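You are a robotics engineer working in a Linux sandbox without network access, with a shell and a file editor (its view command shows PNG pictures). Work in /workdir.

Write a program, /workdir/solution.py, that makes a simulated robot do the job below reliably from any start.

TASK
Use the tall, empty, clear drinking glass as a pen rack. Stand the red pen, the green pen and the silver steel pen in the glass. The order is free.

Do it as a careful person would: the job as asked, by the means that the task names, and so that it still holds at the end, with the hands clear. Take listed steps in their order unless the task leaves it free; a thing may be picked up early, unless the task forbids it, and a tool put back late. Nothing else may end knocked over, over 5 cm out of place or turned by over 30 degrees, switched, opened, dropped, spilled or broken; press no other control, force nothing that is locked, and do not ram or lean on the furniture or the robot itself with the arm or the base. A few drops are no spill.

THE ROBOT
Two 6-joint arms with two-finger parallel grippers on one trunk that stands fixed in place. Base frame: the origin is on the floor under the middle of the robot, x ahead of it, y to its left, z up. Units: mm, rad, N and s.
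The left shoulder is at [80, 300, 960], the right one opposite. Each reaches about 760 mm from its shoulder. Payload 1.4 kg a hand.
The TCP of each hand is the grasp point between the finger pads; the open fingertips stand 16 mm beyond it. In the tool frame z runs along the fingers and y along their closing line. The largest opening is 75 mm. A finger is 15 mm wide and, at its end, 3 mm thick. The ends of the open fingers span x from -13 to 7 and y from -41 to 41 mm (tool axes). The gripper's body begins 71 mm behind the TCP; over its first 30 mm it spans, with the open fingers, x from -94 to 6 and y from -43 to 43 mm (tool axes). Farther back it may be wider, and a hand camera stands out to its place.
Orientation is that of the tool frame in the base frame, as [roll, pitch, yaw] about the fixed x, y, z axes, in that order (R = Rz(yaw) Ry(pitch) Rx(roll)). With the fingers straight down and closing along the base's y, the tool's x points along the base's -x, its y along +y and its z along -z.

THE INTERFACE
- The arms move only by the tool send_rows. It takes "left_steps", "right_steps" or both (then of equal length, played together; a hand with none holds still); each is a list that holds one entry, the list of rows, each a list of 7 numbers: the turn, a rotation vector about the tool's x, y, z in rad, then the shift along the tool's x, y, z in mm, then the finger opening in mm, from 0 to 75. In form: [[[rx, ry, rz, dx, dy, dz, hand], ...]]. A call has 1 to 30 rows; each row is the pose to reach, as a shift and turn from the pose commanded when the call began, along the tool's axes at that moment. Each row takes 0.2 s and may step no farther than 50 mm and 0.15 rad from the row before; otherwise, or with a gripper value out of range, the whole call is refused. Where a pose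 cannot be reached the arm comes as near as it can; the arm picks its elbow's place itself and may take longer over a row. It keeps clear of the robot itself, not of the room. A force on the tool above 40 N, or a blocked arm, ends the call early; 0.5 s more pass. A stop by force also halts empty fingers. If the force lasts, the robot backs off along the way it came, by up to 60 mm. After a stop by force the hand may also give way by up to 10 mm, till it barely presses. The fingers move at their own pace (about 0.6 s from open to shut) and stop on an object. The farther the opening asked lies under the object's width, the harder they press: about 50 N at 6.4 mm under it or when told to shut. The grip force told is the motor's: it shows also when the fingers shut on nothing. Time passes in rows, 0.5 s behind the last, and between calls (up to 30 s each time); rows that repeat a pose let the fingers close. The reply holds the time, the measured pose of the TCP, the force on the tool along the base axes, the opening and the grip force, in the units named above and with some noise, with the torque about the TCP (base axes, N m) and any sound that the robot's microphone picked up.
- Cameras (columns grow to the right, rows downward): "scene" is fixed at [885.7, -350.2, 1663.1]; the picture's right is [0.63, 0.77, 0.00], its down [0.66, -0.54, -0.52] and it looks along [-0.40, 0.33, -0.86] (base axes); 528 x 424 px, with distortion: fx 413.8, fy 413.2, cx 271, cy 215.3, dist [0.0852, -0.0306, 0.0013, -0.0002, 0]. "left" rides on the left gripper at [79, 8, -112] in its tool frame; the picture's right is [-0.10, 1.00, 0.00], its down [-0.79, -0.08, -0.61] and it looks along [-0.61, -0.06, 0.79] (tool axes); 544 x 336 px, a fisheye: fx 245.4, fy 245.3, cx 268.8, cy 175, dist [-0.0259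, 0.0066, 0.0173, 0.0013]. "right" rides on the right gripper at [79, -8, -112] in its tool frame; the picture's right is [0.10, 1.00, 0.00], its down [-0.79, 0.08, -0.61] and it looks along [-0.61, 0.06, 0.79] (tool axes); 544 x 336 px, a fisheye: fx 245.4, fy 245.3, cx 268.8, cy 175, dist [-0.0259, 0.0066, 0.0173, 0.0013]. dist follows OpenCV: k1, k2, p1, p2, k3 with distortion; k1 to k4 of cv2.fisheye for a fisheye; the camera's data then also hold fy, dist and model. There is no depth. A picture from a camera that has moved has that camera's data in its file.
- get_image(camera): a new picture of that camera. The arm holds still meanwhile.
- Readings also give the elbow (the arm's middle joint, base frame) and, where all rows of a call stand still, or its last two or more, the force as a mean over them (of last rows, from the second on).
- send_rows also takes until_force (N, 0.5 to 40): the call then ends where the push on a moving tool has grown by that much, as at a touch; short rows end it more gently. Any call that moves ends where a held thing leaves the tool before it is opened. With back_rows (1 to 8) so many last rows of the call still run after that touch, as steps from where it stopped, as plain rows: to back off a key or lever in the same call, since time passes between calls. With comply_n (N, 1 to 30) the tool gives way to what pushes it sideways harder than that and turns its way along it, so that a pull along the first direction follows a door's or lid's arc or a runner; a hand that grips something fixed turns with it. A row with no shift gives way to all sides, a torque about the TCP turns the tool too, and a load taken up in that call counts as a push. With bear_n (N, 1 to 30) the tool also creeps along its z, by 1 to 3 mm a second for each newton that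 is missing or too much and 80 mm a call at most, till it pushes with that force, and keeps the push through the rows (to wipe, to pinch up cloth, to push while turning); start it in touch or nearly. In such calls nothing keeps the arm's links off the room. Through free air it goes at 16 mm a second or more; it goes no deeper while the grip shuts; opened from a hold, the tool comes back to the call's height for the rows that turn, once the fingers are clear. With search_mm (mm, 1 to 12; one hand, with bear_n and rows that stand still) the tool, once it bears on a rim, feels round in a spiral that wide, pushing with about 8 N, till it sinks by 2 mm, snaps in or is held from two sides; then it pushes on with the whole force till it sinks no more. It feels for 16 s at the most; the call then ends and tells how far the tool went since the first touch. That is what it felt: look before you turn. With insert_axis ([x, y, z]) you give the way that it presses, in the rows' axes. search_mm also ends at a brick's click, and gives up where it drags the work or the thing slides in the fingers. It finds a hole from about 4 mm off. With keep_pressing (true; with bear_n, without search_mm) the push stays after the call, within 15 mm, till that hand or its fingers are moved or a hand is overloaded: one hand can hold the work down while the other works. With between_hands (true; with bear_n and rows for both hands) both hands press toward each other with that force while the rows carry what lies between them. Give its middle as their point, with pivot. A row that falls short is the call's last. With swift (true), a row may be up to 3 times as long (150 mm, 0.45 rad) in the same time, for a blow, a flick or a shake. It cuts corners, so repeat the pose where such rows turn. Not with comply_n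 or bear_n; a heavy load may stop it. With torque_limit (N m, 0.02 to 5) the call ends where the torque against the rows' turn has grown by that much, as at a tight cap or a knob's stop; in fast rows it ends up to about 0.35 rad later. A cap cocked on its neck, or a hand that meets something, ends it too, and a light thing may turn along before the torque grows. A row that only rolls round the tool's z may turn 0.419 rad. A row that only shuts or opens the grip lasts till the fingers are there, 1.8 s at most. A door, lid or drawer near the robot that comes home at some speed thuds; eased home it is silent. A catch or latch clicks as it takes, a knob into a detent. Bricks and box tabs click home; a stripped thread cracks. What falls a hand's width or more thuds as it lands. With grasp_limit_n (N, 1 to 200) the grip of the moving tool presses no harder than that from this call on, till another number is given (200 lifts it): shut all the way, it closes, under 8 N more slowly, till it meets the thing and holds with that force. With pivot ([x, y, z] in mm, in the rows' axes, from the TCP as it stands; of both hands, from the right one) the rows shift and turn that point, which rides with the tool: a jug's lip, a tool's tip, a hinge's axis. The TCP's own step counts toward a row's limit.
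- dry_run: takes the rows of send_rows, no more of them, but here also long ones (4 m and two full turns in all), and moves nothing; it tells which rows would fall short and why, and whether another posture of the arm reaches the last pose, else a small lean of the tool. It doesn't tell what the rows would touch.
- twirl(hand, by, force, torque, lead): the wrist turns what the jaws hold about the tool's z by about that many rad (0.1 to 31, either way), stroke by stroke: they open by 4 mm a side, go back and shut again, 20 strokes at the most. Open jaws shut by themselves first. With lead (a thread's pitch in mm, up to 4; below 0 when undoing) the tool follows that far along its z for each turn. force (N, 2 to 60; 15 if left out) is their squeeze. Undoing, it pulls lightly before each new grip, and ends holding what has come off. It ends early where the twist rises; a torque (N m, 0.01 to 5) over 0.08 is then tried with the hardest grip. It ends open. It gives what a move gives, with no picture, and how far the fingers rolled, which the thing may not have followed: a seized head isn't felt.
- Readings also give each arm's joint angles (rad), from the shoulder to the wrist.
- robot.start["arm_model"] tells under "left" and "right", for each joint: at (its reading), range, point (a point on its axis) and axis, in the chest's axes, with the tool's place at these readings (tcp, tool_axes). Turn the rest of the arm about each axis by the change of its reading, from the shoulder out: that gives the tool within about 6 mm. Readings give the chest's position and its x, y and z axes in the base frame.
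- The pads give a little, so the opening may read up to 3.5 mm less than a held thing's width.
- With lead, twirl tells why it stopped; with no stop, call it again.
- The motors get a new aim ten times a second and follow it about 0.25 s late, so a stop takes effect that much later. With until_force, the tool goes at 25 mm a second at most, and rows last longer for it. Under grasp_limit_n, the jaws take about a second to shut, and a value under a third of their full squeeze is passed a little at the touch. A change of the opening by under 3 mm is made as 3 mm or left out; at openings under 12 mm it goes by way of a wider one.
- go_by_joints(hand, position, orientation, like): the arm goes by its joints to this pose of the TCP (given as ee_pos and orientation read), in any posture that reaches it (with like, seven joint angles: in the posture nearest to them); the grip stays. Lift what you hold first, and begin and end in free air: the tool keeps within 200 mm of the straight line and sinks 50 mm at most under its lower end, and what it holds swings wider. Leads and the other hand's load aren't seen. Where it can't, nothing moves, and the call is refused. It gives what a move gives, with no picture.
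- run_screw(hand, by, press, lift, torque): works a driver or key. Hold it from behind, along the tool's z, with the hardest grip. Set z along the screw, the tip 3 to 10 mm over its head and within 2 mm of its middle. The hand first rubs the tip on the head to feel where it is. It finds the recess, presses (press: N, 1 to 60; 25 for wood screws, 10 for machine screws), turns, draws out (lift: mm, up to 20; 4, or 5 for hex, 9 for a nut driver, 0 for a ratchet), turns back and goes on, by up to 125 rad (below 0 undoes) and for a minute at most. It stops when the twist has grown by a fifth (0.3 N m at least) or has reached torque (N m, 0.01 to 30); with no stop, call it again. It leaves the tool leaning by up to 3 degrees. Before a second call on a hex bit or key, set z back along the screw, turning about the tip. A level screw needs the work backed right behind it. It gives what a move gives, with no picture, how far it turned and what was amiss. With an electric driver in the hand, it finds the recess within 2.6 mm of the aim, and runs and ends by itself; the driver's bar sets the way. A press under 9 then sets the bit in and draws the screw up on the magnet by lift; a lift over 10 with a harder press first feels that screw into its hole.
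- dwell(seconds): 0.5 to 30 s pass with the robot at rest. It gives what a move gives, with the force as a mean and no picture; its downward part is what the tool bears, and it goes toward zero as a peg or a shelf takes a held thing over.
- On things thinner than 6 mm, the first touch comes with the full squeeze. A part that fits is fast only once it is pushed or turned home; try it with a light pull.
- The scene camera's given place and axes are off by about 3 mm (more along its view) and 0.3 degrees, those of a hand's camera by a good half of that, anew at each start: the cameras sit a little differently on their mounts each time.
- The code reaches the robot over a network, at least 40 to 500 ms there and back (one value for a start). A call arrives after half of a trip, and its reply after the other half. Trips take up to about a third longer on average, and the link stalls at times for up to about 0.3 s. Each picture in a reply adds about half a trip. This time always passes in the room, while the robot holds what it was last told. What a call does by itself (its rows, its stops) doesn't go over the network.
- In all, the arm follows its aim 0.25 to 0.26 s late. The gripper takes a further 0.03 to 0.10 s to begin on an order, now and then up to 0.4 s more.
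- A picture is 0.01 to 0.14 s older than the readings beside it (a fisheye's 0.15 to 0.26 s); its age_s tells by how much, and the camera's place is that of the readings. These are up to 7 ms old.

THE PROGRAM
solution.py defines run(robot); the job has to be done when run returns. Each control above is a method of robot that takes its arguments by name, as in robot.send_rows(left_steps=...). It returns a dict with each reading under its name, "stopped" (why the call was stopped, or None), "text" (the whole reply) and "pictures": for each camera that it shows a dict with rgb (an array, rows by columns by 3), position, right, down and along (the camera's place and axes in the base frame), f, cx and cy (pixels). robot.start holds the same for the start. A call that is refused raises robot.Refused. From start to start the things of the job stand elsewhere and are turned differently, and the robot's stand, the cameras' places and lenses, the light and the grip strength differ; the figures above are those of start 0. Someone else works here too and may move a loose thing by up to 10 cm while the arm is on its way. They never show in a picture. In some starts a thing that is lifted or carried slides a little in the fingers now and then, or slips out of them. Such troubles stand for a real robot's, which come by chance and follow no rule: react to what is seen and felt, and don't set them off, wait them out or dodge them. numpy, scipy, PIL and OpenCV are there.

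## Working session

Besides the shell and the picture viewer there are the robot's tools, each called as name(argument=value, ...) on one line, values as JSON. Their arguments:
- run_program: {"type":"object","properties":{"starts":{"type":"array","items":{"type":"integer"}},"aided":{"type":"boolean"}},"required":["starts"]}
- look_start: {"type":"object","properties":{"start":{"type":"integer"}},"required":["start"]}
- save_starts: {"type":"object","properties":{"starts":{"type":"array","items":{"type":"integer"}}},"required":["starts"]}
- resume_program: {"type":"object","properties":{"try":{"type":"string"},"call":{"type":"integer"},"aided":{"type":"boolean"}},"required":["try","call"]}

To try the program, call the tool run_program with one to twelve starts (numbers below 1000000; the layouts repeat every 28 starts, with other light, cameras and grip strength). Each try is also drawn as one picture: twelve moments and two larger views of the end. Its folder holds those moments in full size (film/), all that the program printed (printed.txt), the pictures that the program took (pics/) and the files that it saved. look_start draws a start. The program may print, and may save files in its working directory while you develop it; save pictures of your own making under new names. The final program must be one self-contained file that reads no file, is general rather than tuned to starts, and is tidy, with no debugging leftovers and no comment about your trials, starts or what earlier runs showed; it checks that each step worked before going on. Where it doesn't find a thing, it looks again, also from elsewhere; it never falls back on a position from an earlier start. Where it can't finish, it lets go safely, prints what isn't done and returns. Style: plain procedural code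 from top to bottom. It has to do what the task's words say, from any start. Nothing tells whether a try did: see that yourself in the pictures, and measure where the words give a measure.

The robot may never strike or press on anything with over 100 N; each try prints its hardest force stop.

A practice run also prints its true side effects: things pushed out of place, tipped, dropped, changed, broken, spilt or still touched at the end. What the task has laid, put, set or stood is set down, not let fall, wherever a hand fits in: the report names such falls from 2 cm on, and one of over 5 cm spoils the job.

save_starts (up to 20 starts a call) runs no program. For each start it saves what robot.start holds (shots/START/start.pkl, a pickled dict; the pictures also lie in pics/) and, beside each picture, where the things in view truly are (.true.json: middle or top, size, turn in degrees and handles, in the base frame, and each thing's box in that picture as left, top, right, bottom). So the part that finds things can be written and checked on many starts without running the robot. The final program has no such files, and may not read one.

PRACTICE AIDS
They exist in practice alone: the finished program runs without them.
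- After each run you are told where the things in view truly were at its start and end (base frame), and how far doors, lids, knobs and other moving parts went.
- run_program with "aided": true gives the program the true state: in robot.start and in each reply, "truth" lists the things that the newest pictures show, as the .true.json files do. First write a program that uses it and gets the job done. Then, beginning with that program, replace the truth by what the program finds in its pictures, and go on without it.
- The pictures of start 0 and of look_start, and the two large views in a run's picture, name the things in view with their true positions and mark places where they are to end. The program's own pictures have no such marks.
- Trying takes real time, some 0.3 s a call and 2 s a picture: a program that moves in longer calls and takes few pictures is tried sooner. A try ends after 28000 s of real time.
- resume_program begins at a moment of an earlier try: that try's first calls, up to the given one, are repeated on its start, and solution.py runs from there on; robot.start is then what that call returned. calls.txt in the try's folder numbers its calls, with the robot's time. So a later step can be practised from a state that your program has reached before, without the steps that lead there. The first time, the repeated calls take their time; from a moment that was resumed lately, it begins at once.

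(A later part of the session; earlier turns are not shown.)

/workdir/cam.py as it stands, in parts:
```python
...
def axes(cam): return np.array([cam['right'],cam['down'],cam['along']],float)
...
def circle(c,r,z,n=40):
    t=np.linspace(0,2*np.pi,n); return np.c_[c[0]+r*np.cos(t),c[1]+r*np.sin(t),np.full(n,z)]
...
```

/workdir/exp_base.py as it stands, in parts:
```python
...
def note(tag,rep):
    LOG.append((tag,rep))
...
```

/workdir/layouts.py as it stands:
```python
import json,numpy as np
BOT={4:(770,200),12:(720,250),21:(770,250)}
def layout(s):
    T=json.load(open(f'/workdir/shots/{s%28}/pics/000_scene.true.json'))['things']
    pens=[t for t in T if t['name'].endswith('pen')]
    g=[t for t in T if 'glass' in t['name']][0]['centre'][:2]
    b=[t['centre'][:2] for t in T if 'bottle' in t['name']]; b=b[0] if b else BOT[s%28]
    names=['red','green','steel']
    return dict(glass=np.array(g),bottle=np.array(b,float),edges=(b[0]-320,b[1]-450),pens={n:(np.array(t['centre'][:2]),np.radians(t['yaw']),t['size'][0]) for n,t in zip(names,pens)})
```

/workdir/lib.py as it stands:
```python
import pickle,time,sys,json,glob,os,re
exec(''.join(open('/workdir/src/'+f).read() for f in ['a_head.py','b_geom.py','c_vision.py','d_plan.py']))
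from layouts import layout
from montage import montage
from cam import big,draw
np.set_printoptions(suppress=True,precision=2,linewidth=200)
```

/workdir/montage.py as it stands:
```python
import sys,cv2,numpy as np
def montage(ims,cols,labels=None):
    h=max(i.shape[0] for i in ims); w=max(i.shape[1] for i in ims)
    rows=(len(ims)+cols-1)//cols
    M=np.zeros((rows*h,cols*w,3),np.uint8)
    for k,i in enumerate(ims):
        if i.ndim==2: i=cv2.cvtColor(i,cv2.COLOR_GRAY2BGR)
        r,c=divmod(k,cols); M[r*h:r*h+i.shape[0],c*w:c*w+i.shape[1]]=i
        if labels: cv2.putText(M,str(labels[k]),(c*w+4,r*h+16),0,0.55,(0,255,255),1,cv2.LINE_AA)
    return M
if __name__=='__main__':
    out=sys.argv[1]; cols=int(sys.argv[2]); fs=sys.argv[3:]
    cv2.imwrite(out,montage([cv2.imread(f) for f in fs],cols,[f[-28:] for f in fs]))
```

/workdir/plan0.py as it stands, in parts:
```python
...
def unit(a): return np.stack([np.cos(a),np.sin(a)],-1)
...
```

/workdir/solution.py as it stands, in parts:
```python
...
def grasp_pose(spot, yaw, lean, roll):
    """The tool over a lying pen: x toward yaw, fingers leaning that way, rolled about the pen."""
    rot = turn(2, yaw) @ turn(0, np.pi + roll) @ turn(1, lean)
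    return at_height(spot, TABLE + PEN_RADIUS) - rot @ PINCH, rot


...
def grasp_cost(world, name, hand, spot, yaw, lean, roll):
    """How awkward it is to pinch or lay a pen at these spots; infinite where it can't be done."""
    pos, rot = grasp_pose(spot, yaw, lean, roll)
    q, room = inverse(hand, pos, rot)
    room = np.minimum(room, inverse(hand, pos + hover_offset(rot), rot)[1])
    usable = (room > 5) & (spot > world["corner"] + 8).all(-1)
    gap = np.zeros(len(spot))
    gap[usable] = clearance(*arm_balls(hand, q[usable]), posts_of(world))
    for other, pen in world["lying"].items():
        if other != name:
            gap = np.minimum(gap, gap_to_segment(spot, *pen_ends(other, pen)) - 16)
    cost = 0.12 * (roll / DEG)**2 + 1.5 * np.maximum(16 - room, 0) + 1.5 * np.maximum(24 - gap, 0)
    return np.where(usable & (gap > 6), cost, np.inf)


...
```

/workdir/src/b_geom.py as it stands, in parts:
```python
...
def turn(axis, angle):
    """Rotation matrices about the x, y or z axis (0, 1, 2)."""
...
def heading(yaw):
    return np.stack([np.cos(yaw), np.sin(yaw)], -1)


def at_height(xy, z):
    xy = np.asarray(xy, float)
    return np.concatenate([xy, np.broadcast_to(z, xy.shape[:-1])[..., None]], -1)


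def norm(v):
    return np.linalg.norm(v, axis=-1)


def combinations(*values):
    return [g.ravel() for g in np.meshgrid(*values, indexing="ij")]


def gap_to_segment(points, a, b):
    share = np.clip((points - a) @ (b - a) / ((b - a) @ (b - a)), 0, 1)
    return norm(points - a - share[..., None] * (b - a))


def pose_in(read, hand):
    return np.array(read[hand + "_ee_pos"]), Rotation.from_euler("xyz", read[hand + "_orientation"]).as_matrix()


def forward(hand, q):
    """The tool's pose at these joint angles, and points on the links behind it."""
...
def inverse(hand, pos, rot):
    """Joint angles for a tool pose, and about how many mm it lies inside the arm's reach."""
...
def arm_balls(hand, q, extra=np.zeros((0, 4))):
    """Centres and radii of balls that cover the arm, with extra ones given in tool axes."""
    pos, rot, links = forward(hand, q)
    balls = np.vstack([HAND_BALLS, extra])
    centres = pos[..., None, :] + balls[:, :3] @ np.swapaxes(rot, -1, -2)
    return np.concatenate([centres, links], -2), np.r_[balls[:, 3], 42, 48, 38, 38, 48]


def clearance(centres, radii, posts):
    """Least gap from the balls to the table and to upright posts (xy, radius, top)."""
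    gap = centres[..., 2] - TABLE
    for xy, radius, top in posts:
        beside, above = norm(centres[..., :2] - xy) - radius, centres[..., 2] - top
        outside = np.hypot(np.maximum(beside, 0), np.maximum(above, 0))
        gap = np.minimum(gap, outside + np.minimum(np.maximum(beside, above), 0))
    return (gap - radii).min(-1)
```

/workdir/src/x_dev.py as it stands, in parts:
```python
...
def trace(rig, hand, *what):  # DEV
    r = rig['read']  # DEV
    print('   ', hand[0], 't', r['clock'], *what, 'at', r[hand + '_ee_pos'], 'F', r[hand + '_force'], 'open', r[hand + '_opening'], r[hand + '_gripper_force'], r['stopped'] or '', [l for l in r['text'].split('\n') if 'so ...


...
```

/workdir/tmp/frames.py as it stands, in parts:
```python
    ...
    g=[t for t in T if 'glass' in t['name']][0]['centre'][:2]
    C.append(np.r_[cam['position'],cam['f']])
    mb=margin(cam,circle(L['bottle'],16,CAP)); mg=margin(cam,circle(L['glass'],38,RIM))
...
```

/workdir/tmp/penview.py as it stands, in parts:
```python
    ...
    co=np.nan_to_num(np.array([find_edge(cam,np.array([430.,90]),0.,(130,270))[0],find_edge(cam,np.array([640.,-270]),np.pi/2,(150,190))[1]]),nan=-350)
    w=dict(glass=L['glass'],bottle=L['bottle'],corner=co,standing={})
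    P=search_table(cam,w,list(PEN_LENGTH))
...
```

```bash
cd /workdir && mkdir -p old && cp -r src old/src1 && cat > src/a_head.py <<'E'
"""Stand the red, the green and the steel pen in the drinking glass.

A pen is pinched near one end, swung upright, led into the glass under the eyes of the scene camera
and of the other hand, lowered to the glass's floor and let go. A pen that lies out of reach of that
grasp is first laid down nearer to the robot. Units are mm and rad, in the base frame unless noted.
"""
import cv2
import numpy as np
from scipy.spatial.transform import Rotation

DEG = np.pi / 180
UP = np.array([0.0, 0.0, 1.0])

# The things on the table. The short pen comes first, while the rim is still free for the fingers.
TABLE = 780.0
PEN_LENGTH = {"steel": 124.0, "red": 142.0, "green": 142.0}
PEN_RADIUS = 5.0
RIM, RIM_RADIUS = TABLE + 115, 38.0
FLOOR, FOOT_RADIUS = TABLE + 9, 31.0
CAP, CAP_RADIUS, BOTTLE_RADIUS = TABLE + 216, 16.0, 33.0
NOWHERE = np.array([3000.0, 3000.0])

# Where to search, and the least scores that count as a find.
WORK_CENTRE, WORK_REACH = np.array([590.0, 30.0]), np.array([280.0, 440.0])
PEN_MATCH, GLASS_MATCH, BOTTLE_MATCH = 0.34, 0.38, 0.08

# The arms. Their joints are swing, shoulder, elbow, wrist pitch, wrist yaw and roll.
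SIDE = {"left": 1.0, "right": -1.0}
OTHER = {"left": "right", "right": "left"}
BASE = {"left": np.array([60.0, 300.0, 960.0]), "right": np.array([60.0, -300.0, 960.0])}
SHOULDER, UPPER_ARM, FOREARM, FOREARM_BEND, WRIST_LINK = 20.0, 264.0, 252.2, 0.2402, 74.0
WRIST_TO_TCP = np.array([44.0, 0.0, 166.3])
JOINT_LOW = np.array([-1.6, -1.4, 0.24, -1.536, -1.536, -2.059])
JOINT_HIGH = np.array([1.6, 2.059, 3.0, 1.536, 1.536, 2.059])
SIDEWAYS_LIMIT = 590.0

# The hand, in tool axes: its camera, balls (x, y, z, r) that cover it, and corners of its parts.
HAND_CAMERA = np.array([79.0, 0.0, -112.0])
HAND_BALLS = np.array(
    [(x, side * y, z, r) for side in (-1, 1) for x, y, z, r in
     [(-8, 18, -20, 14), (-32, 18, -38, 15), (-3, 30, -55, 10), (-45, 30, -58, 12),
      (-84, 30, -62, 10), (-4, 33, -88, 12), (-84, 33, -88, 12)]]
    + [(-44, 0, -120, 33), (-44, 0, -166, 36), (40, 0, -120, 10), (87, 0, -122, 24)], float)
FINGER = np.array([(7, 0, 16), (7, 3, 16), (-13, 0, 16), (6, 20, -37), (6, 25, -64), (6, 0, -64),
                   (-94, 0, -58), (-94, 25, -58)], float)
FINGER_UNDERSIDE = np.array([(7, side * y, z) for side in (-1, 1) for z in range(-60, 17, 4)
                             for y in (5, 18 - 0.3 * z)])
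PALM = np.array([(x, y, z) for x in (-94, 6) for y in (-60, 0, 60) for z in (-58, -150)], float)
WIDE, OPEN, AJAR, SHUT = 75.0, 40.0, 21.0, 0.0
END_GRIP = {"steel": 21.0, "red": 26.0, "green": 26.0}


class Setback(Exception):
    """A step did not work, and the job has to be looked at afresh."""


E
python - <<'E'
s=open('src/b_geom.py').read()
s=s.replace('''    """Least gap from the balls to the table and to upright posts (xy, radius, top)."""
    gap = centres[..., 2] - TABLE
''','''    """Least gap from the balls to the table, the room's sides and upright posts (xy, radius, top)."""
    gap = np.minimum(centres[..., 2] - TABLE, SIDEWAYS_LIMIT - abs(centres[..., 1]))
''')
s=s.replace('''def combinations(''','''def unit(v):
    return v / (norm(v)[..., None] + 1e-9)


def combinations(''')
s=s.replace('''def pose_in(''','''def circle(xy, radius, z):
    return at_height(xy + radius * heading(np.arange(0, 360, 15) * DEG), z)


def pose_in(''')
s+='''
def gap_between(centres, radii, other_centres, other_radii):
    """Least gap from each set of balls to one other set."""
    return ((norm(centres[..., None, :] - other_centres) - other_radii).min(-1) - radii).min(-1)


def posts_of(world, with_glass=True):
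    """The bottle and the glass, with the pens that stick out of it, as upright posts."""
    posts = [(world["bottle"], BOTTLE_RADIUS, CAP - 40), (world["bottle"], CAP_RADIUS + 3, CAP)]
    if with_glass:
        posts.append((world["glass"], RIM_RADIUS + 5, RIM + 30) if world["standing"] else (world["glass"], RIM_RADIUS + 2, RIM))
    return posts


def pen_ends(name, pen):
    half = heading(pen["yaw"]) * PEN_LENGTH[name] / 2
    return pen["xy"] - half, pen["xy"] + half


def on_held_pen(lean, distance):
    """A point so far along a pinched pen, in tool axes. The fingertips took it leaning, in touch with the table."""
    depth = 16 - (PEN_RADIUS - 9 * abs(np.sin(lean))) / np.cos(lean)
    return np.stack(np.broadcast_arrays(distance * np.cos(lean), 0.0, depth + distance * np.sin(lean)), -1)


def held_balls(grasp):
    """Balls over the fingertips and over the pen that they hold, in tool axes."""
    tips = np.array([(0, -15, 8, 9), (0, 15, 8, 9)], float)
    if grasp is None:
        return tips
    points = on_held_pen(grasp["lean"], grasp["ahead"] - np.linspace(0, PEN_LENGTH[grasp["name"]], 10))
    return np.vstack([tips, np.c_[points, np.full(len(points), PEN_RADIUS)]])


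'''
open('src/b_geom.py','w').write(s)
E
cat > src/c_vision.py <<'E'
# ---------------------------------------------------------------- pictures

def camera_axes(cam):
    return np.array([cam["right"], cam["down"], cam["along"]], float)


def project(cam, points):
    """Pixel positions of points in the base frame."""
    x, y, z = np.moveaxis((points - cam["position"]) @ camera_axes(cam).T, -1, 0)
    k = cam["dist"]
    if cam["model"] == "fisheye":
        off_axis = np.hypot(x, y) + 1e-9
        angle = np.arctan2(off_axis, z)
        scale = angle * np.polyval([k[3], k[2], k[1], k[0], 1], angle**2) / off_axis
        u, v = x * scale, y * scale
    else:
        x, y = x / np.maximum(z, 1), y / np.maximum(z, 1)
        r2 = np.minimum(x * x + y * y, 1.2)
        scale = np.polyval([k[4], k[1], k[0], 1], r2)
        u = x * scale + 2 * k[2] * x * y + k[3] * (r2 + 2 * x * x)
        v = y * scale + 2 * k[3] * x * y + k[2] * (r2 + 2 * y * y)
    return np.clip(np.stack([cam["cx"] + cam["f"] * u, cam["cy"] + cam["fy"] * v], -1), -2000, 2000)


def turned_camera(cam, rotation_vector):
    right, down, along = Rotation.from_rotvec(rotation_vector).apply(camera_axes(cam))
    return {**cam, "right": right, "down": down, "along": along}


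def shifted_camera(cam, shift):
    return {**cam, "position": cam["position"] + shift}


def blot(cam, mask, points, grow=0):
    """Clear the mask over the outline of these points."""
    outline = cv2.convexHull(project(cam, points).round().astype(np.int32))
    cv2.fillConvexPoly(mask, outline, 0)
    cv2.polylines(mask, [outline], True, 0, 2 * grow + 1)


def masked(cam, posts=(), pens=()):
    """The picture with upright posts and lying pens masked out."""
    clear = cam["clear"].copy()
    for xy, radius, top in posts:
        if xy is not NOWHERE:
            blot(cam, clear, np.vstack([circle(xy, radius + 2, TABLE), circle(xy, radius + 2, top)]))
    for name, pen in pens:
        blot(cam, clear, np.vstack([circle(end, 10, TABLE + PEN_RADIUS) for end in pen_ends(name, pen)]))
    return {**cam, "clear": clear}


def table_only(cam, corner):
    """The picture with what lies beyond the table's edges masked out."""
    outline = corner + 2 + np.array([(0, 0), (600, 0), (600, 900), (0, 900), (0, 0)])
    border = at_height(np.vstack([np.linspace(a, b, 30) for a, b in zip(outline, outline[1:])]), TABLE)
    top = cv2.fillPoly(np.zeros_like(cam["clear"]), [project(cam, border).round().astype(np.int32)], 1)
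    return {**cam, "clear": cam["clear"] * top}


def log_colours(rgb):
    return np.log(rgb.astype(np.float32) + 12)


def prepare(cam, camera, read):
    """Add to a picture its log colours and a mask of where the robot does not hide the room."""
    rows, columns = np.indices(cam["rgb"].shape[:2])
    clear = np.ones(rows.shape, np.uint8)
    if cam["model"] == "fisheye":
        clear[np.hypot(columns - cam["cx"], rows - cam["cy"]) > 1.05 * cam["f"]] = 0
    for hand in SIDE:
        pos, rot = pose_in(read, hand)
        if hand == camera:
            for side in (-1, 1):
                finger = FINGER * [1, side, 1] + [0, side * read[hand + "_opening"] / 2, 0]
                blot(cam, clear, pos + finger @ rot.T, grow=4)
            blot(cam, clear, pos + PALM @ rot.T, grow=4)
        else:
            for centre, radius in zip(*arm_balls(hand, inverse(hand, pos, rot)[0], held_balls(None))):
                if (centre - cam["position"]) @ cam["along"] > radius:
                    blot(cam, clear, centre + circle(0, radius + 10, 0) @ camera_axes(cam))
    return {**cam, "colours": cv2.GaussianBlur(log_colours(cam["rgb"]), (0, 0), 0.6), "clear": clear}


def changes(cam, before):
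    """A picture that is plain grey but for what has changed since an earlier one from the same place."""
    ratio = np.exp(cam["colours"] - before["colours"])
    return {**cam, "rgb": np.clip(110 * ratio - 12, 0, 255).astype(np.uint8), "clear": cam["clear"] * before["clear"]}


def sample(cam, picture, points):
    """A picture's values at a grid of points in the base frame."""
    pixels = project(cam, points).astype(np.float32)
    return cv2.remap(picture, pixels[..., 0], pixels[..., 1], cv2.INTER_LINEAR)


def plane_grid(centre, along, across, reach, step):
    """Points on a plane, with columns along one direction and rows across it."""
    a, b = (np.arange(-(r // step), r // step + 1) * step for r in np.broadcast_to(reach, 2))
    return centre + a[None, :, None] * along + b[:, None, None] * across


def level_grid(xy, z, reach, step, yaw=0.0):
    return plane_grid(at_height(xy, z), *turn(2, yaw).T[:2], reach, step)


def facing_axes(cam, point, direction):
    """Two axes square to the line of sight to a point, the first as near to the direction as can be."""
    sight = unit(point - cam["position"])
    across = unit(np.cross(sight, direction))
    return np.cross(across, sight), across


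def shifted(picture, columns, rows):
    """The picture's values so many columns and rows farther on."""
    move = np.float32([[1, 0, -columns], [0, 1, -rows]])
    return cv2.warpAffine(picture, move, picture.shape[1::-1], borderMode=cv2.BORDER_REPLICATE)


def peak(scores, places):
    best = np.unravel_index(np.argmax(scores), scores.shape)
    return places[best], float(scores[best])


# ---------------------------------------------------------------- finding the table, the bottle and the glass

def find_edge(cam, centre, yaw, reach):
    """A point on the table's edge: the last long straight line on the way toward yaw. NaN if there is none."""
    grid = level_grid(centre, TABLE, reach, 2.0, yaw)
    grey = sample(cam, cam["colours"], grid).mean(-1)
    clear = cv2.erode(sample(cam, cam["clear"], grid), np.ones((5, 5), np.uint8)) > 0
    slope = np.ma.array(abs(shifted(grey, 1, 0) - shifted(grey, -1, 0)), mask=~clear)
    strength = np.where(clear.sum(0) > 50, np.ma.median(slope, 0).filled(0), 0)
    lines = np.flatnonzero((strength > max(0.05, 0.3 * strength.max())) & (strength > np.roll(strength, 1)))
    return grid[0, lines[-1]] if len(lines) else np.full(3, np.nan)


def find_corner(cam):
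    """The x of the table's near edge and the y of its right edge, each NaN if it is not seen."""
    near = find_edge(cam, WORK_CENTRE + [-160, 60], 0.0, (130, 270))
    right = find_edge(cam, WORK_CENTRE + [50, -300], np.pi / 2, (150, 190))
    return np.array([near[0], right[1]])


def outline_scores(cam, feet):
    """How well the picture's lines follow the rim, the foot and the two sides of a glass standing at each point."""
    rows, columns = np.gradient(cam["colours"].mean(-1))
    power, cosine, sine = (cv2.GaussianBlur(v, (0, 0), 0.9) for v in
                           (columns**2 + rows**2, rows**2 - columns**2, -2 * rows * columns))
    noise = 2 * np.median(power[cam["clear"] > 0]) + 2e-5
    lines = np.stack([cosine, sine], -1) * (cam["clear"] / (power + noise))[..., None]

    toward = cam["position"] - feet
    facing = np.arctan2(toward[:, 1], toward[:, 0])[:, None]
    height, flare = RIM - TABLE, RIM_RADIUS - FOOT_RADIUS
    graze = np.arccos(np.minimum((FOOT_RADIUS + flare / height * toward[:, 2]) / norm(toward[:, :2]), 1))[:, None]
    around, upward = np.linspace(-np.pi, np.pi, 40), np.linspace(0.1, 0.85, 10)
    curves = [at_height((RIM_RADIUS - 1) * heading(facing + around), height),
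              at_height(FOOT_RADIUS * heading(facing + around[12:28]), 2)]
    curves += [at_height((FOOT_RADIUS + flare * upward)[:, None] * heading(facing + side * graze), height * upward)
               for side in (-1, 1)]
    scores = []
    for curve in curves:
        points = feet[:, None] + curve
        course = np.gradient(project(cam, points), axis=1)
        doubled = heading(2 * np.arctan2(course[..., 1], course[..., 0]))
        scores.append((sample(cam, lines, points) * doubled).sum(-1).mean(1))
    return np.array(scores)


def find_bottle(cam):
    """The bottle's place, from its round yellow cap and its upright sides, and how well that matched."""
    grid = level_grid(WORK_CENTRE + [100, 0], CAP - 8, (250, WORK_REACH[1]), 2.0)
    colours = sample(cam, cam["colours"], grid) - np.median(cam["colours"][cam["clear"] > 0], 0)
    yellow = np.clip((colours[..., :2].min(-1) - colours[..., 2] - 0.1) / 0.2, 0, 1) * sample(cam, cam["clear"], grid)
    radius = norm(np.indices((35, 35)).T - 17) * 2.0
    disc, surround = radius < CAP_RADIUS + 2, abs(radius - CAP_RADIUS - 14) < 4
    cap = cv2.filter2D(yellow, -1, disc / disc.sum() - 0.6 * surround / surround.sum()).ravel()
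    likely = np.argsort(-cap)[:1500]
    places = grid.reshape(-1, 3)[likely, :2]
    sides = outline_scores(cam, at_height(places, TABLE))[2:].mean(0)
    return peak(cap[likely] * (0.5 + 0.5 * sides), places)


def find_glass(cam, xy, reach, bottle):
    """The glass's place within reach of xy, from the bright ring of its rim and its outline, and how well that matched."""
    step = 1.5
    grid = level_grid(xy, RIM, np.add(reach, RIM_RADIUS + 8), step)
    grey = sample(cam, cam["colours"], grid).mean(-1)
    clear = cv2.erode(sample(cam, cam["clear"], grid), np.ones((7, 7), np.uint8))
    ring = np.zeros_like(grey)
    for way in heading(np.arange(24) * np.pi / 24) / step:
        inner, outer = shifted(grey, *way * -4), shifted(grey, *way * 4)
        ridge = np.tanh((grey - (inner + outer) / 2 - 0.3 * abs(inner - outer)) / 0.04) * clear
        for side in (-1, 1):
            ring += shifted(np.maximum(ridge, -0.3), *way * side * (RIM_RADIUS - 1)) / 48
    allowed = (abs(grid[..., :2] - xy) <= reach).all(-1) & (norm(grid[..., :2] - bottle) > 58)
    likely = np.argsort(-ring[allowed])[:8000]
    places = grid[allowed][likely, :2]
    return peak(0.3 * ring[allowed][likely] + [0.4, 0.1, 0.1, 0.1] @ outline_scores(cam, at_height(places, TABLE)), places)


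def aim_error(cam, world):
    """The turn that makes a hand's camera show the glass where it is known to be; none if it is not seen there."""
    rim = at_height(world["glass"], RIM)
    offsets = plane_grid(0, *facing_axes(cam, rim, UP), 0.12 * norm(rim - cam["position"]), 1.5).reshape(-1, 3)
    view = masked(cam, posts_of(world, with_glass=False)[1:])
    scores = [0.55, 0.15, 0.15, 0.15] @ outline_scores(view, at_height(world["glass"], TABLE) + offsets)
    offset, score = peak(scores, offsets)
    note('aim_error', offset.round(), round(score, 2))  # DEV
    return np.cross(unit(rim + offset - cam["position"]), unit(rim - cam["position"])) * (score > GLASS_MATCH)


# ---------------------------------------------------------------- finding pens

def pen_evidence(cam, grid, step):
    """Where something stands out from the colour around it: at all, as red, as green, and as neither."""
    picture = sample(cam, cam["rgb"], grid)
    clear = cv2.erode(sample(cam, cam["clear"], grid), np.ones((3, 3), np.uint8))[..., None]
    # Masked places are chequered black and white, so that they cancel in the median.
    chequer = (255 * (np.indices(clear.shape).sum(0) % 2)).astype(np.uint8)
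    background = cv2.medianBlur(np.where(clear, picture, chequer), int(54 / step) | 1)
    change = (log_colours(picture) - log_colours(background)) * clear
    red, green, blue = np.moveaxis(change, -1, 0)
    evidence = {"any": np.tanh(cv2.blur(abs(change).mean(-1), (3, 3)) / 0.12)**2,
                "red": np.clip((red - np.maximum(green, blue) - 0.12) / 0.25, 0, 1),
                "green": np.clip((green - np.maximum(red, blue) - 0.04) / 0.15, 0, 1)}
    evidence["steel"] = evidence["any"] * (1 - 2 * evidence["red"] - 2 * evidence["green"])
    return {kind: (value - 0.25) * clear[..., 0] for kind, value in evidence.items()}


def pen_pattern(name):
    """A pen with its point forward, as strips: evidence, weight, from and to along it, from and to beside it."""
    half = PEN_LENGTH[name] / 2
    alone = [(-0.5, -half, half, 17, 25), (-0.2, half + 2, half + 22, -5, 5), (-0.2, -half - 22, -half - 2, -5, 5)]
    if name == "steel":
        return [("any", *strip) for strip in alone] + [(name, 0.9, -half, half - 3, -5, 5)]
    return [("any", 0.3 * weight, *extent) for weight, *extent in alone] + [
        ("any", 0.28, -half, half - 3, -4, 4), (name, 0.58, -62, 20, -4, 4), (name, -0.12, -90, -62, -4, 4),
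        (name, -0.12, 20, 54, -4, 4), (name, -0.3, -62, 20, 10, 20)]


def match_pen(cam, name, grid, step, angles, bias, foreshortening=1.0):
    """The point of a grid and the angle from its rows at which a pen fits best, and the score."""
    evidence = pen_evidence(cam, grid, step)
    offsets = plane_grid(0, *np.eye(2), 96, step)
    best = (grid[0, 0], 0.0, -np.inf)
    for angle in angles:
        along, beside = offsets @ heading(angle), abs(offsets @ heading(angle + np.pi / 2))
        kernels = {"any": 0, name: 0}
        for kind, weight, start, end, inner, outer in pen_pattern(name):
            depth = np.minimum(np.minimum(along - start * foreshortening, end * foreshortening - along),
                               np.minimum(beside - inner, outer - beside))
            strip = np.clip(depth / step + 0.5, 0, 1)
            kernels[kind] += weight * strip / strip.sum()
        scores = bias + sum(cv2.filter2D(evidence[kind], -1, kernel, borderType=cv2.BORDER_CONSTANT)
                            for kind, kernel in kernels.items())
        point, score = peak(scores, grid)
        if score > best[2]:
            best = (point, angle, score)
    return best


def find_lying_pen(cam, name, xy, reach, yaws, bias=lambda xy: 0.0):
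    """The best match for a pen on the table within reach of xy, as its middle, yaw and score."""
    for step in (2.5, 1.0):
        grid = level_grid(xy, TABLE + PEN_RADIUS, np.add(reach, 96), step)
        inside = (abs(grid[..., :2] - xy) <= reach).all(-1)
        point, yaw, score = match_pen(cam, name, grid, step, yaws, np.where(inside, bias(grid[..., :2]), -9))
        xy, reach, yaws = point[:2], 10, yaw + np.arange(-4, 5) * DEG
    return {"xy": xy, "yaw": yaw, "score": score}


def search_table(cam, world, name, corner):
    """A pen's best match on the near part of the table, clear of the things that lie behind the bottle."""
    def bias(xy):
        inside = (xy > corner - 15).all(-1) & (xy[..., 0] < corner[0] + 420) & (xy < world["bottle"] - [45, 70]).any(-1)
        return np.where(inside, 0, -9) - 0.15 * sum(norm(xy - place) < 30 for place in world["doubts"][name])

    if name == "steel":
        cam = masked(table_only(cam, corner), pens=world["lying"].items())
    if name == "steel" or name in world["standing"]:
        cam = masked(cam, posts_of(world))
    return find_lying_pen(cam, name, WORK_CENTRE, WORK_REACH, np.arange(0, 360, 6) * DEG, bias)


def find_held_pen(cam, name, middle, direction):
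    """How a pen in the air differs from what is expected, as this camera sees it.

    Gives the two axes square to the line of sight, the middle's offset, the turn toward the second axis and the score.
    """
    step, reach = 1.25, 45
    along, across = facing_axes(cam, middle, direction)
    grid = plane_grid(middle, along, across, reach + 96, step)
    bias = np.where(norm(grid - middle) < reach, -0.06 * (norm(grid - middle) / reach)**2, -9)
    point, angle, score = match_pen(cam, name, grid, step, np.arange(-24, 25, 1.5) * DEG, bias, along @ direction)
    return along, across, point - middle, np.sin(angle) * (along @ direction), score


E
cat > src/d_plan.py <<'E'
# ---------------------------------------------------------------- planning

def grasp_pose(spot, yaw, lean, roll):
    """The tool over a lying pen: x toward yaw, fingers leaning that way, rolled about the pen."""
    rot = turn(2, yaw) @ turn(0, np.pi + roll) @ turn(1, lean)
    return at_height(spot, TABLE + PEN_RADIUS) - on_held_pen(lean, 0)[..., 2:] * rot[..., 2], rot


def hover_offset(rot):
    return 32 * UP - 14 * rot[..., 2]


def grasp_cost(world, name, hand, spot, yaw, lean, roll):
    """How awkward it is to pinch or lay a pen at these spots; infinite where it can't be done."""
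    pos, rot = grasp_pose(spot, yaw, lean, roll)
    q, room = inverse(hand, pos, rot)
    room = np.minimum(room, inverse(hand, pos + hover_offset(rot), rot)[1])
    inside = (spot - world["corner"]).min(-1)
    usable = (room > 5) & (inside > -8)
    gap = np.zeros(len(spot))
    gap[usable] = clearance(*arm_balls(hand, q[usable]), posts_of(world))
    for other, pen in world["lying"].items():
        if other != name:
            gap = np.minimum(gap, gap_to_segment(spot, *pen_ends(other, pen)) - 16)
    cost = 0.12 * (roll / DEG)**2 + 1.5 * (np.maximum(16 - room, 0) + np.maximum(24 - gap, 0) + np.maximum(14 - inside, 0))
    return np.where(usable & (gap > 6), cost, np.inf)


def footing(glass, down):
    """Where a pen along `down` stands on the glass's floor if it passes the rim off centre, on the side that it leans to."""
    slope = down[..., :2] / down[..., 2:]
    return at_height(glass + 18 * unit(slope) - (RIM - FLOOR) * slope, FLOOR)


def plan_entry(world, hand, lean, ahead):
    """The easiest way for this hand to lead a pen into the glass, leaning away from those that are in it.

    Gives the cost, the tool's orientation, the way that the pen leans, and how far above the glass's
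    floor the pen has to be let go for the fingers to stay off the rim.
    """
    glass, tip = world["glass"], on_held_pen(lean, ahead)
    toward = glass - BASE[hand][:2]
    swerve, bearing, slant = combinations(np.arange(-30, 31, 10) * DEG, np.arange(0, 360, 30) * DEG, np.array([7, 13, 19]) * DEG)
    yaw = np.arctan2(toward[1], toward[0]) + swerve
    way = heading(yaw + bearing)
    tilt = Rotation.from_rotvec(slant[:, None] * np.cross(UP, at_height(way, 0))).as_matrix()
    rot = tilt @ turn(2, yaw) @ turn(1, np.pi / 2 + lean)
    low = footing(glass, -tilt[..., 2]) - rot @ tip
    underside = low[:, None] + FINGER_UNDERSIDE @ np.swapaxes(rot, 1, 2)
    over_rim = abs(norm(underside[..., :2] - glass) - RIM_RADIUS) < 6
    lift = np.where(over_rim, RIM + 1 - underside[..., 2], 0).max(1).clip(0)
    room = gap = np.inf
    for pos in (at_height(glass, RIM + 55) - rot @ tip, low + lift[:, None] * UP):
        q, spare = inverse(hand, pos, rot)
        room = np.minimum(room, spare)
        gap = np.minimum(gap, clearance(*arm_balls(hand, q), posts_of(world, with_glass=False)))
    cost = (0.1 * abs(swerve) + 0.6 * (slant - 7 * DEG)) / DEG + 1.2 * np.maximum(lift - 3, 0)
    cost += 1.5 * np.maximum(20 - room, 0) + np.maximum(35 - gap, 0)
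    cost += 3 * (2 - len(world["standing"])) * np.maximum(-way[:, 0], 0)
    for leaning in world["standing"].values():
        cost += 10 * np.maximum(way @ leaning + 0.3, 0) + 30 * np.maximum(-heading(yaw) @ leaning - 0.7, 0)
    cost[(room < 5) | (gap < 12) | (lift > 28)] = np.inf
    best = np.argmin(cost)
    return {"cost": cost[best], "rot": rot[best], "way": way[best], "lift": lift[best]}


def standing_grasps(world, name, xy, yaw):
    """For pens lying at xy: the cost and (side, yaw, lean, roll) of the best grasp that can stand each one up."""
    best, grasps = np.full(len(xy), np.inf), np.zeros((len(xy), 4))
    for hand in SIDE:
        for lean in np.arange(0, 31, 5) * DEG:
            entry = plan_entry(world, hand, lean, PEN_LENGTH[name] - END_GRIP[name])["cost"]
            for flip, roll in zip(*combinations([0, np.pi], np.arange(-12, 13, 4) * DEG)) if np.isfinite(entry) else ():
                spot = xy - heading(yaw + flip) * (PEN_LENGTH[name] / 2 - END_GRIP[name])
                cost = entry + grasp_cost(world, name, hand, spot, yaw + flip, lean, roll)
                better = cost < best
                grasps[better] = np.stack(np.broadcast_arrays(SIDE[hand], yaw + flip, lean, roll), -1)[better]
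                best[better] = cost[better]
    return best, grasps


def free_places(world, name):
    """Places (xy, yaw) on the near part of the table where a pen may be laid, and the cost of going on from each."""
    x, y, yaw = combinations(world["corner"][0] + np.arange(35, 170, 22), np.arange(-300, 380, 25), np.arange(0, 180, 15) * DEG)
    xy = np.c_[x, y]
    body = xy[:, None] + heading(yaw)[:, None] * np.linspace(-0.5, 0.5, 9)[:, None] * PEN_LENGTH[name]
    free = (body > world["corner"] + 26).all((1, 2))
    for post, radius, _ in posts_of(world):
        free &= norm(body - post).min(1) > radius + 40
    for other, pen in world["lying"].items():
        if other != name:
            free &= gap_to_segment(body, *pen_ends(other, pen)).min(1) > 40
    xy, yaw = xy[free], yaw[free]
    cost = standing_grasps(world, name, xy, yaw)[0]
    cost = np.where(np.isfinite(cost), np.minimum(cost, 100), 100 + 0.3 * norm(xy - xy[np.argmin(cost)]))
    return np.vstack([xy, xy]), np.r_[yaw, yaw + np.pi], np.r_[cost, cost]


def plan_laying(world, grasp, places):
    """The cost and the tool's pose for laying a held pen at the best of these places."""
    name, (xy, yaw, onward) = grasp["name"], places
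    spot = xy + heading(yaw) * (PEN_LENGTH[name] / 2 - grasp["ahead"])
    rolls = np.array([-12, 0, 12]) * DEG
    costs = onward + [0.5 * grasp_cost(world, name, grasp["hand"], spot, yaw, grasp["lean"], roll) for roll in rolls]
    i, j = np.unravel_index(np.argmin(costs), costs.shape)
    return costs[i, j], grasp_pose(spot[j], yaw[j], grasp["lean"], rolls[i])


def plan_fetching(world, name):
    """The best grasp with which a lying pen can be brought to a handier place."""
    pen, half = world["lying"][name], PEN_LENGTH[name] / 2
    places = free_places(world, name)
    flip, lean, roll, shift = combinations([0, np.pi], np.arange(-45, 31, 5) * DEG, np.arange(-20, 21, 5) * DEG,
                                           np.linspace(-1, 1, 5) * (half - 28))
    spot = pen["xy"] + heading(pen["yaw"] + flip) * shift[:, None]
    grasps = []
    for hand in SIDE:
        costs = grasp_cost(world, name, hand, spot, pen["yaw"] + flip, lean, roll) + 0.1 * (abs(lean / DEG) + abs(shift))
        for i in np.argsort(costs)[:min(20, np.isfinite(costs).sum())]:
            grasp = {"name": name, "hand": hand, "yaw": pen["yaw"] + flip[i], "lean": lean[i], "roll": roll[i],
                     "ahead": half - shift[i], "fetch": True}
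            grasps.append({**grasp, "cost": costs[i] + plan_laying(world, grasp, places)[0]})
    return min(grasps, key=lambda grasp: grasp["cost"], default={"cost": np.inf})


def plan_grasp(world, name):
    """The grasp that takes a lying pen straight to the glass or, where that is much harder, one that fetches it."""
    pen = world["lying"][name]
    (cost,), ((side, yaw, lean, roll),) = standing_grasps(world, name, pen["xy"][None], np.array([pen["yaw"]]))
    grasp = {"name": name, "hand": "left" if side > 0 else "right", "yaw": yaw, "lean": lean, "roll": roll,
             "ahead": PEN_LENGTH[name] - END_GRIP[name], "fetch": False, "cost": cost}
    if np.isinf(cost) or (cost > 45 and name not in world["fetched"]):
        fetching = plan_fetching(world, name)
        if fetching["cost"] + 20 < cost:
            return fetching
    return grasp


def plan_watching(world, hand, camera_now, working_poses, scene):
    """A pose from which this hand's camera sees the glass's mouth from the side, clear of the working arm; or None."""
    mouth = at_height(world["glass"], RIM + 20)
    toward = mouth - BASE[hand]
    yaw, distance, dip = combinations(np.arctan2(toward[1], toward[0]) + np.arange(-40, 41, 10) * DEG,
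                                      np.arange(320, 561, 30), np.array([26, 34, 42]) * DEG)
    sight = at_height(heading(yaw) * np.cos(dip)[:, None], -np.sin(dip))
    rot = turn(2, yaw) @ turn(1, np.pi / 2 + dip + 20 * DEG)
    camera = mouth - distance[:, None] * sight
    q, room = inverse(hand, camera - rot @ HAND_CAMERA, rot)
    balls = arm_balls(hand, q, held_balls(None))
    gap = clearance(*balls, posts_of(world))
    for pose in working_poses:
        gap = np.minimum(gap, gap_between(*balls, *arm_balls(OTHER[hand], inverse(OTHER[hand], *pose)[0])) - 25)
    to_bottle = world["bottle"] - world["glass"]
    cost = 0.15 * distance + 0.5 * np.maximum(70 - gap, 0) + 40 * np.exp(-norm(camera - camera_now) / 80)
    cost += 50 * (sight @ working_poses[-1][1][:, 2])**2 + 50 * (sight @ unit(mouth - scene["position"]))**2
    cost += 0.4 * np.maximum(75 - abs(heading(yaw + np.pi / 2) @ to_bottle), 0)
    cost[(room < 10) | (gap < 35)] = np.inf
    best = np.argmin(cost)
    return (camera[best] - rot[best] @ HAND_CAMERA, rot[best]) if np.isfinite(cost[best]) else None


def plan_route(world, hand, start, goal, other_q, grasp):
    """Joint angles along a short way from start to goal that keeps clear of everything, and a pen over the table."""
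    def drawn_back(q, rise, pull):
        pos, rot, _ = forward(hand, q)
        via, room = inverse(hand, pos + rise * UP - pull * at_height(heading(q[0]), 0), rot)
        return via if room > 3 else q

    detours = [(0, 0), (40, 0), (40, -40), (80, 20), (40, 80), (140, 50), (90, 140), (200, 100), (170, 200)]
    other_balls = arm_balls(OTHER[hand], other_q, held_balls(None))
    best_cost, best = np.inf, None
    for first in [drawn_back(start, *detour) for detour in detours]:
        for second in [drawn_back(goal, *detour) for detour in detours]:
            corners = [start, first, second, goal]
            legs = [np.linspace(a, b, int(abs(b - a).max() / 0.04) + 2)[1:] for a, b in zip(corners, corners[1:])]
            path = np.vstack([start] + legs)
            centres, radii = arm_balls(hand, path, held_balls(grasp))
            gap = np.minimum(clearance(centres, radii, posts_of(world)), gap_between(centres, radii, *other_balls) - 15)
            risk = (np.maximum(45 - gap, 0) / 8)**2
            if grasp is not None:
                pen = centres[:, radii == PEN_RADIUS].mean(1)
                risk += np.maximum(50 - (pen[:, :2] - world["corner"]).min(1), 0) / 15
            cost = norm(np.diff(centres, axis=0)).max(-1) @ (1 + risk[1:])
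            if gap.min() > min(10, gap[0] - 2, gap[-1] - 2) and cost < best_cost:
                best_cost, best = cost, path
    if best is None:
        raise Setback(f"there is no clear way for the {hand} hand")
    return best


E
cat > tmp/plantest.py <<'E'
import sys; sys.path.insert(0,'.')
from lib import *
from multiprocessing import Pool
def one(s):
    L=layout(s); t=time.time(); out=[]
    w=dict(glass=L['glass'],bottle=L['bottle'],corner=np.array(L['edges'])+[8,3],standing={},fetched=set(),lying={n:dict(xy=v[0],yaw=v[1]) for n,v in L['pens'].items()})
    sc=pickle.load(open(f'shots/{s}/start.pkl','rb'))['pictures']['scene']
    for n in PEN_LENGTH:
        o=n[0]+':'
        for k in range(3):
            g=plan_grasp(w,n)
            if np.isinf(g['cost']): o+=' FAIL'; break
            pen=w['lying'][n]; spot=pen['xy']+heading(g['yaw'])*(PEN_LENGTH[n]/2-g['ahead'])
            pose=grasp_pose(spot,g['yaw'],g['lean'],g['roll']); q,room=inverse(g['hand'],*pose)
            c,r=arm_balls(g['hand'],q); c=c.copy(); gap=min((np.hypot(np.maximum(norm(c[:,:2]-p)-R,0),np.maximum(c[:,2]-T,0))-r).min() for p,R,T in posts_of(w))
            o+=' %s%s l%d r%d c%d g%d'%('F' if g['fetch'] else '',g['hand'][0],round(g['lean']/DEG),round(g['roll']/DEG),g['cost'],gap)
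            if g['fetch']:
                c,(pos,rot)=plan_laying(w,g,free_places(w,n)); m=pos+rot@on_held_pen(g['lean'],g['ahead']-PEN_LENGTH[n]/2); d=rot@(on_held_pen(g['lean'],1)-on_held_pen(g['lean'],0))
                w['lying'][n]=dict(xy=m[:2],yaw=np.arctan2(d[1],d[0])); w['fetched'].add(n)
            else:
                e=plan_entry(w,g['hand'],g['lean'],g['ahead']); tip=on_held_pen(g['lean'],g['ahead'])
                d=e['rot']@(tip-on_held_pen(g['lean'],0))
                above=(at_height(w['glass'],RIM+55)-e['rot']@tip,e['rot'])
                wp=plan_watching(w,OTHER[g['hand']],np.zeros(3),[(pose[0]+hover_offset(pose[1]),pose[1]),above],sc)
                o+=' [way%d s%d lift%d w%s]'%(np.arctan2(*e['way'][::-1])/DEG,round(np.arccos(-unit(d)[2])/DEG),e['lift'],'NONE' if wp is None else int(norm(wp[0]+wp[1]@HAND_CAMERA-at_height(w['glass'],RIM+20))))
                w['standing'][n]=e['way']; del w['lying'][n]; break
        out.append(o.ljust(66))
    return '%2d '%s+'|'.join(out)+'%.0fs'%(time.time()-t)
with Pool(2) as p:
    for o in p.imap(one,range(28)): print(o,flush=True)
E
echo "def note(*a): pass" >> lib.py; export OMP_NUM_THREADS=1; time python tmp/plantest.py
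```

```text
 0 s: Fl l-25 r0 c22 g171 r l15 r0 c20 g155 [way-139 s7 lift11 w560] |r: Fl l-25 r0 c19 g147 r l10 r0 c17 g148 [way120 s7 lift0 w560]   |g: Fr l-30 r15 c59 g72 r l15 r0 c23 g147 [way-149 s7 lift0 w560]  3s
 1 s: l l0 r0 c10 g89 [way-15 s13 lift4 w500]                        |r: l l0 r4 c22 g23 [way74 s13 lift3 w440]                         |g: Fr l-30 r0 c7 g84 l l15 r0 c4 g145 [way-165 s7 lift0 w410]     2s
 2 s: r l10 r0 c3 g46 [way32 s7 lift0 w320]                          |r: l l10 r0 c7 g136 [way-85 s7 lift0 w560]                        |g: r l20 r0 c5 g168 [way152 s7 lift0 w350]                        0s
 3 s: l l10 r0 c3 g30 [way-29 s7 lift0 w320]                         |r: Fl l-30 r5 c18 g19 r l10 r0 c3 g123 [way88 s7 lift0 w349]      |g: r l20 r0 c18 g141 [way-151 s7 lift0 w320]                      1s
 4 s: Fl l-25 r0 c34 g148 l l20 r0 c31 g149 [way131 s13 lift13 w440] |r: Fl l-15 r0 c33 g96 l l10 r0 c31 g157 [way-138 s13 lift3 w470]  |g: Fr l-40 r0 c40 g144 l l10 r0 c33 g148 [way111 s13 lift3 w470]  3s
 5 s: r l10 r0 c3 g133 [way21 s7 lift0 w380]                         |r: l l15 r0 c7 g198 [way121 s7 lift0 w350]                        |g: Fr l-40 r0 c8 g71 r l15 r0 c4 g158 [way-128 s7 lift0 w439]     2s
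 6 s: r l10 r0 c3 g118 [way19 s7 lift0 w349]                         |r: Fl l-30 r0 c7 g49 r l15 r0 c4 g162 [way-100 s7 lift0 w349]     |g: Fr l-15 r0 c5 g42 r l15 r0 c4 g172 [way139 s7 lift0 w379]      3s
 7 s: l l5 r0 c8 g57 [way2 s7 lift7 w350]                            |r: l l10 r0 c4 g132 [way-117 s7 lift0 w380]                       |g: Fr l-20 r15 c47 g56 l l15 r0 c4 g152 [way122 s7 lift0 w350]    1s
 8 s: Fr l-15 r0 c22 g104 r l15 r0 c20 g218 [way-129 s7 lift11 w409] |r: Fl l-20 r0 c23 g64 r l15 r0 c21 g131 [way140 s13 lift3 w440]   |g: Fr l-40 r-10 c48 g68 r l15 r0 c23 g173 [way-109 s13 lift3 w409]3s
 9 s: Fr l-15 r0 c5 g24 r l10 r0 c3 g167 [way24 s7 lift0 w350]       |r: Fl l-10 r0 c4 g33 l l10 r0 c3 g119 [way-90 s7 lift0 w379]      |g: Fr l-20 r0 c6 g47 r l15 r0 c4 g93 [way144 s7 lift0 w410]       3s
10 s: r l10 r0 c3 g65 [way27 s7 lift0 w350]                          |r: l l0 r-8 c21 g25 [way-75 s13 lift0 w349]                       |g: Fr l-15 r0 c5 g49 r l15 r0 c4 g115 [way147 s7 lift0 w350]      2s
11 s: r l5 r-8 c17 g97 [way32 s7 lift3 w349]                         |r: l l10 r0 c3 g34 [way-80 s7 lift0 w410]                         |g: r l15 r0 c4 g177 [way152 s7 lift0 w349]                        0s
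12 s: l l10 r8 c15 g22 [way-20 s7 lift0 w469]                        |r: Fl l-10 r0 c4 g69 r l10 r0 c3 g65 [way94 s7 lift0 w349]        |g: Fr l-40 r20 c70 g115 l l15 r0 c4 g77 [way-140 s7 lift0 w500]   2s
13 s: l l10 r0 c4 g80 [way-20 s7 lift0 w500]                         |r: l l30 r0 c10 g18 [way99 s7 lift0 w320]                         |g: Fr l-25 r0 c6 g147 l l15 r0 c4 g31 [way-140 s7 lift0 w349]     1s
14 s: r l10 r0 c3 g134 [way33 s7 lift0 w320]                         |r: l l10 r0 c3 g38 [way-85 s7 lift0 w380]                         |g: r l15 r0 c4 g120 [way153 s7 lift0 w320]                        0s
15 s: l l10 r0 c3 g61 [way-27 s7 lift0 w350]                         |r: l l25 r0 c20 g93 [way92 s7 lift0 w320]                         |g: r l15 r0 c5 g136 [way-134 s7 lift0 w349]                       0s
16 s: l l10 r0 c3 g133 [way-33 s7 lift0 w350]                        |r: Fl l-15 r0 c5 g131 r l10 r0 c3 g55 [way83 s7 lift0 w380]       |g: r l20 r0 c5 g32 [way-156 s7 lift0 w350]                        1s
17 s: l l15 r0 c29 g127 [way117 s7 lift11 w320]                      |r: l l0 r-4 c34 g52 [way-92 s7 lift0 w380]                        |g: Fr l-15 r0 c5 g24 r l5 r0 c4 g121 [way18 s7 lift0 w440]        2s
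18 s: r l5 r0 c13 g120 [way54 s7 lift7 w380]                         |r: Fl l-30 r0 c6 g53 r l10 r0 c3 g81 [way-65 s7 lift0 w350]       |g: Fr l-35 r0 c7 g35 r l15 r0 c4 g162 [way174 s7 lift0 w380]      3s
19 s: l l15 r-4 c19 g113 [way73 s7 lift12 w560]                      |r: l l5 r0 c3 g114 [way-46 s7 lift0 w440]                         |g: Fr l-35 r0 c7 g184 l l15 r0 c4 g97 [way-166 s7 lift0 w440]     1s
20 s: Fr l-35 r0 c8 g76 l l5 r0 c5 g96 [way-22 s7 lift3 w410]        |r: Fr l-30 r0 c7 g57 l l15 r0 c4 g108 [way97 s7 lift0 w349]       |g: Fr l-40 r0 c10 g186 l l15 r0 c4 g108 [way-142 s7 lift0 w409]   4s
21 s: Fl l-15 r0 c21 g106 l l15 r0 c20 g161 [way135 s7 lift11 w530]  |r: Fl l-15 r0 c21 g98 l l15 r0 c20 g170 [way-134 s13 lift3 w530]  |g: Fr l-25 r0 c26 g160 l l15 r0 c23 g141 [way115 s13 lift3 w530]  2s
22 s: r l10 r0 c3 g206 [way23 s7 lift0 w349]                         |r: l l10 r0 c3 g107 [way-88 s7 lift0 w379]                        |g: r l0 r0 c17 g127 [way103 s13 lift3 w379]                       0s
23 s: l l15 r0 c19 g89 [way122 s7 lift11 w350]                       |r: Fl l-10 r0 c4 g67 r l5 r0 c3 g85 [way-8 s7 lift0 w379]         |g: Fr l-10 r0 c5 g68 r l15 r0 c4 g192 [way-128 s7 lift0 w379]     3s
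24 s: l l10 r0 c3 g88 [way-17 s7 lift0 w470]                         |r: Fl l-10 r0 c5 g30 r l10 r0 c4 g194 [way101 s7 lift0 w349]      |g: r l20 r0 c5 g99 [way-138 s7 lift0 w320]                        1s
25 s: r l15 r-4 c9 g36 [way62 s7 lift3 w350]                         |r: l l25 r0 c7 g95 [way-82 s7 lift0 w349]                         |g: Fr l-40 r0 c16 g30 r l15 r0 c5 g75 [way172 s7 lift0 w350]      1s
26 s: l l15 r0 c20 g190 [way123 s7 lift11 w350]                      |r: l l10 r0 c16 g146 [way-136 s7 lift0 w410]                      |g: Fr l-10 r0 c13 g117 r l5 r0 c12 g146 [way-36 s7 lift0 w380]    2s
27 s: l l5 r0 c5 g77 [way-22 s7 lift3 w380]                          |r: Fl l-25 r0 c8 g23 l l10 r0 c5 g140 [way87 s7 lift0 w380]       |g: Fr l-20 r0 c6 g210 l l15 r0 c4 g141 [way-142 s7 lift0 w410]    3s
real	0m27.648s
user	0m51.897s
sys	0m0.440s
```

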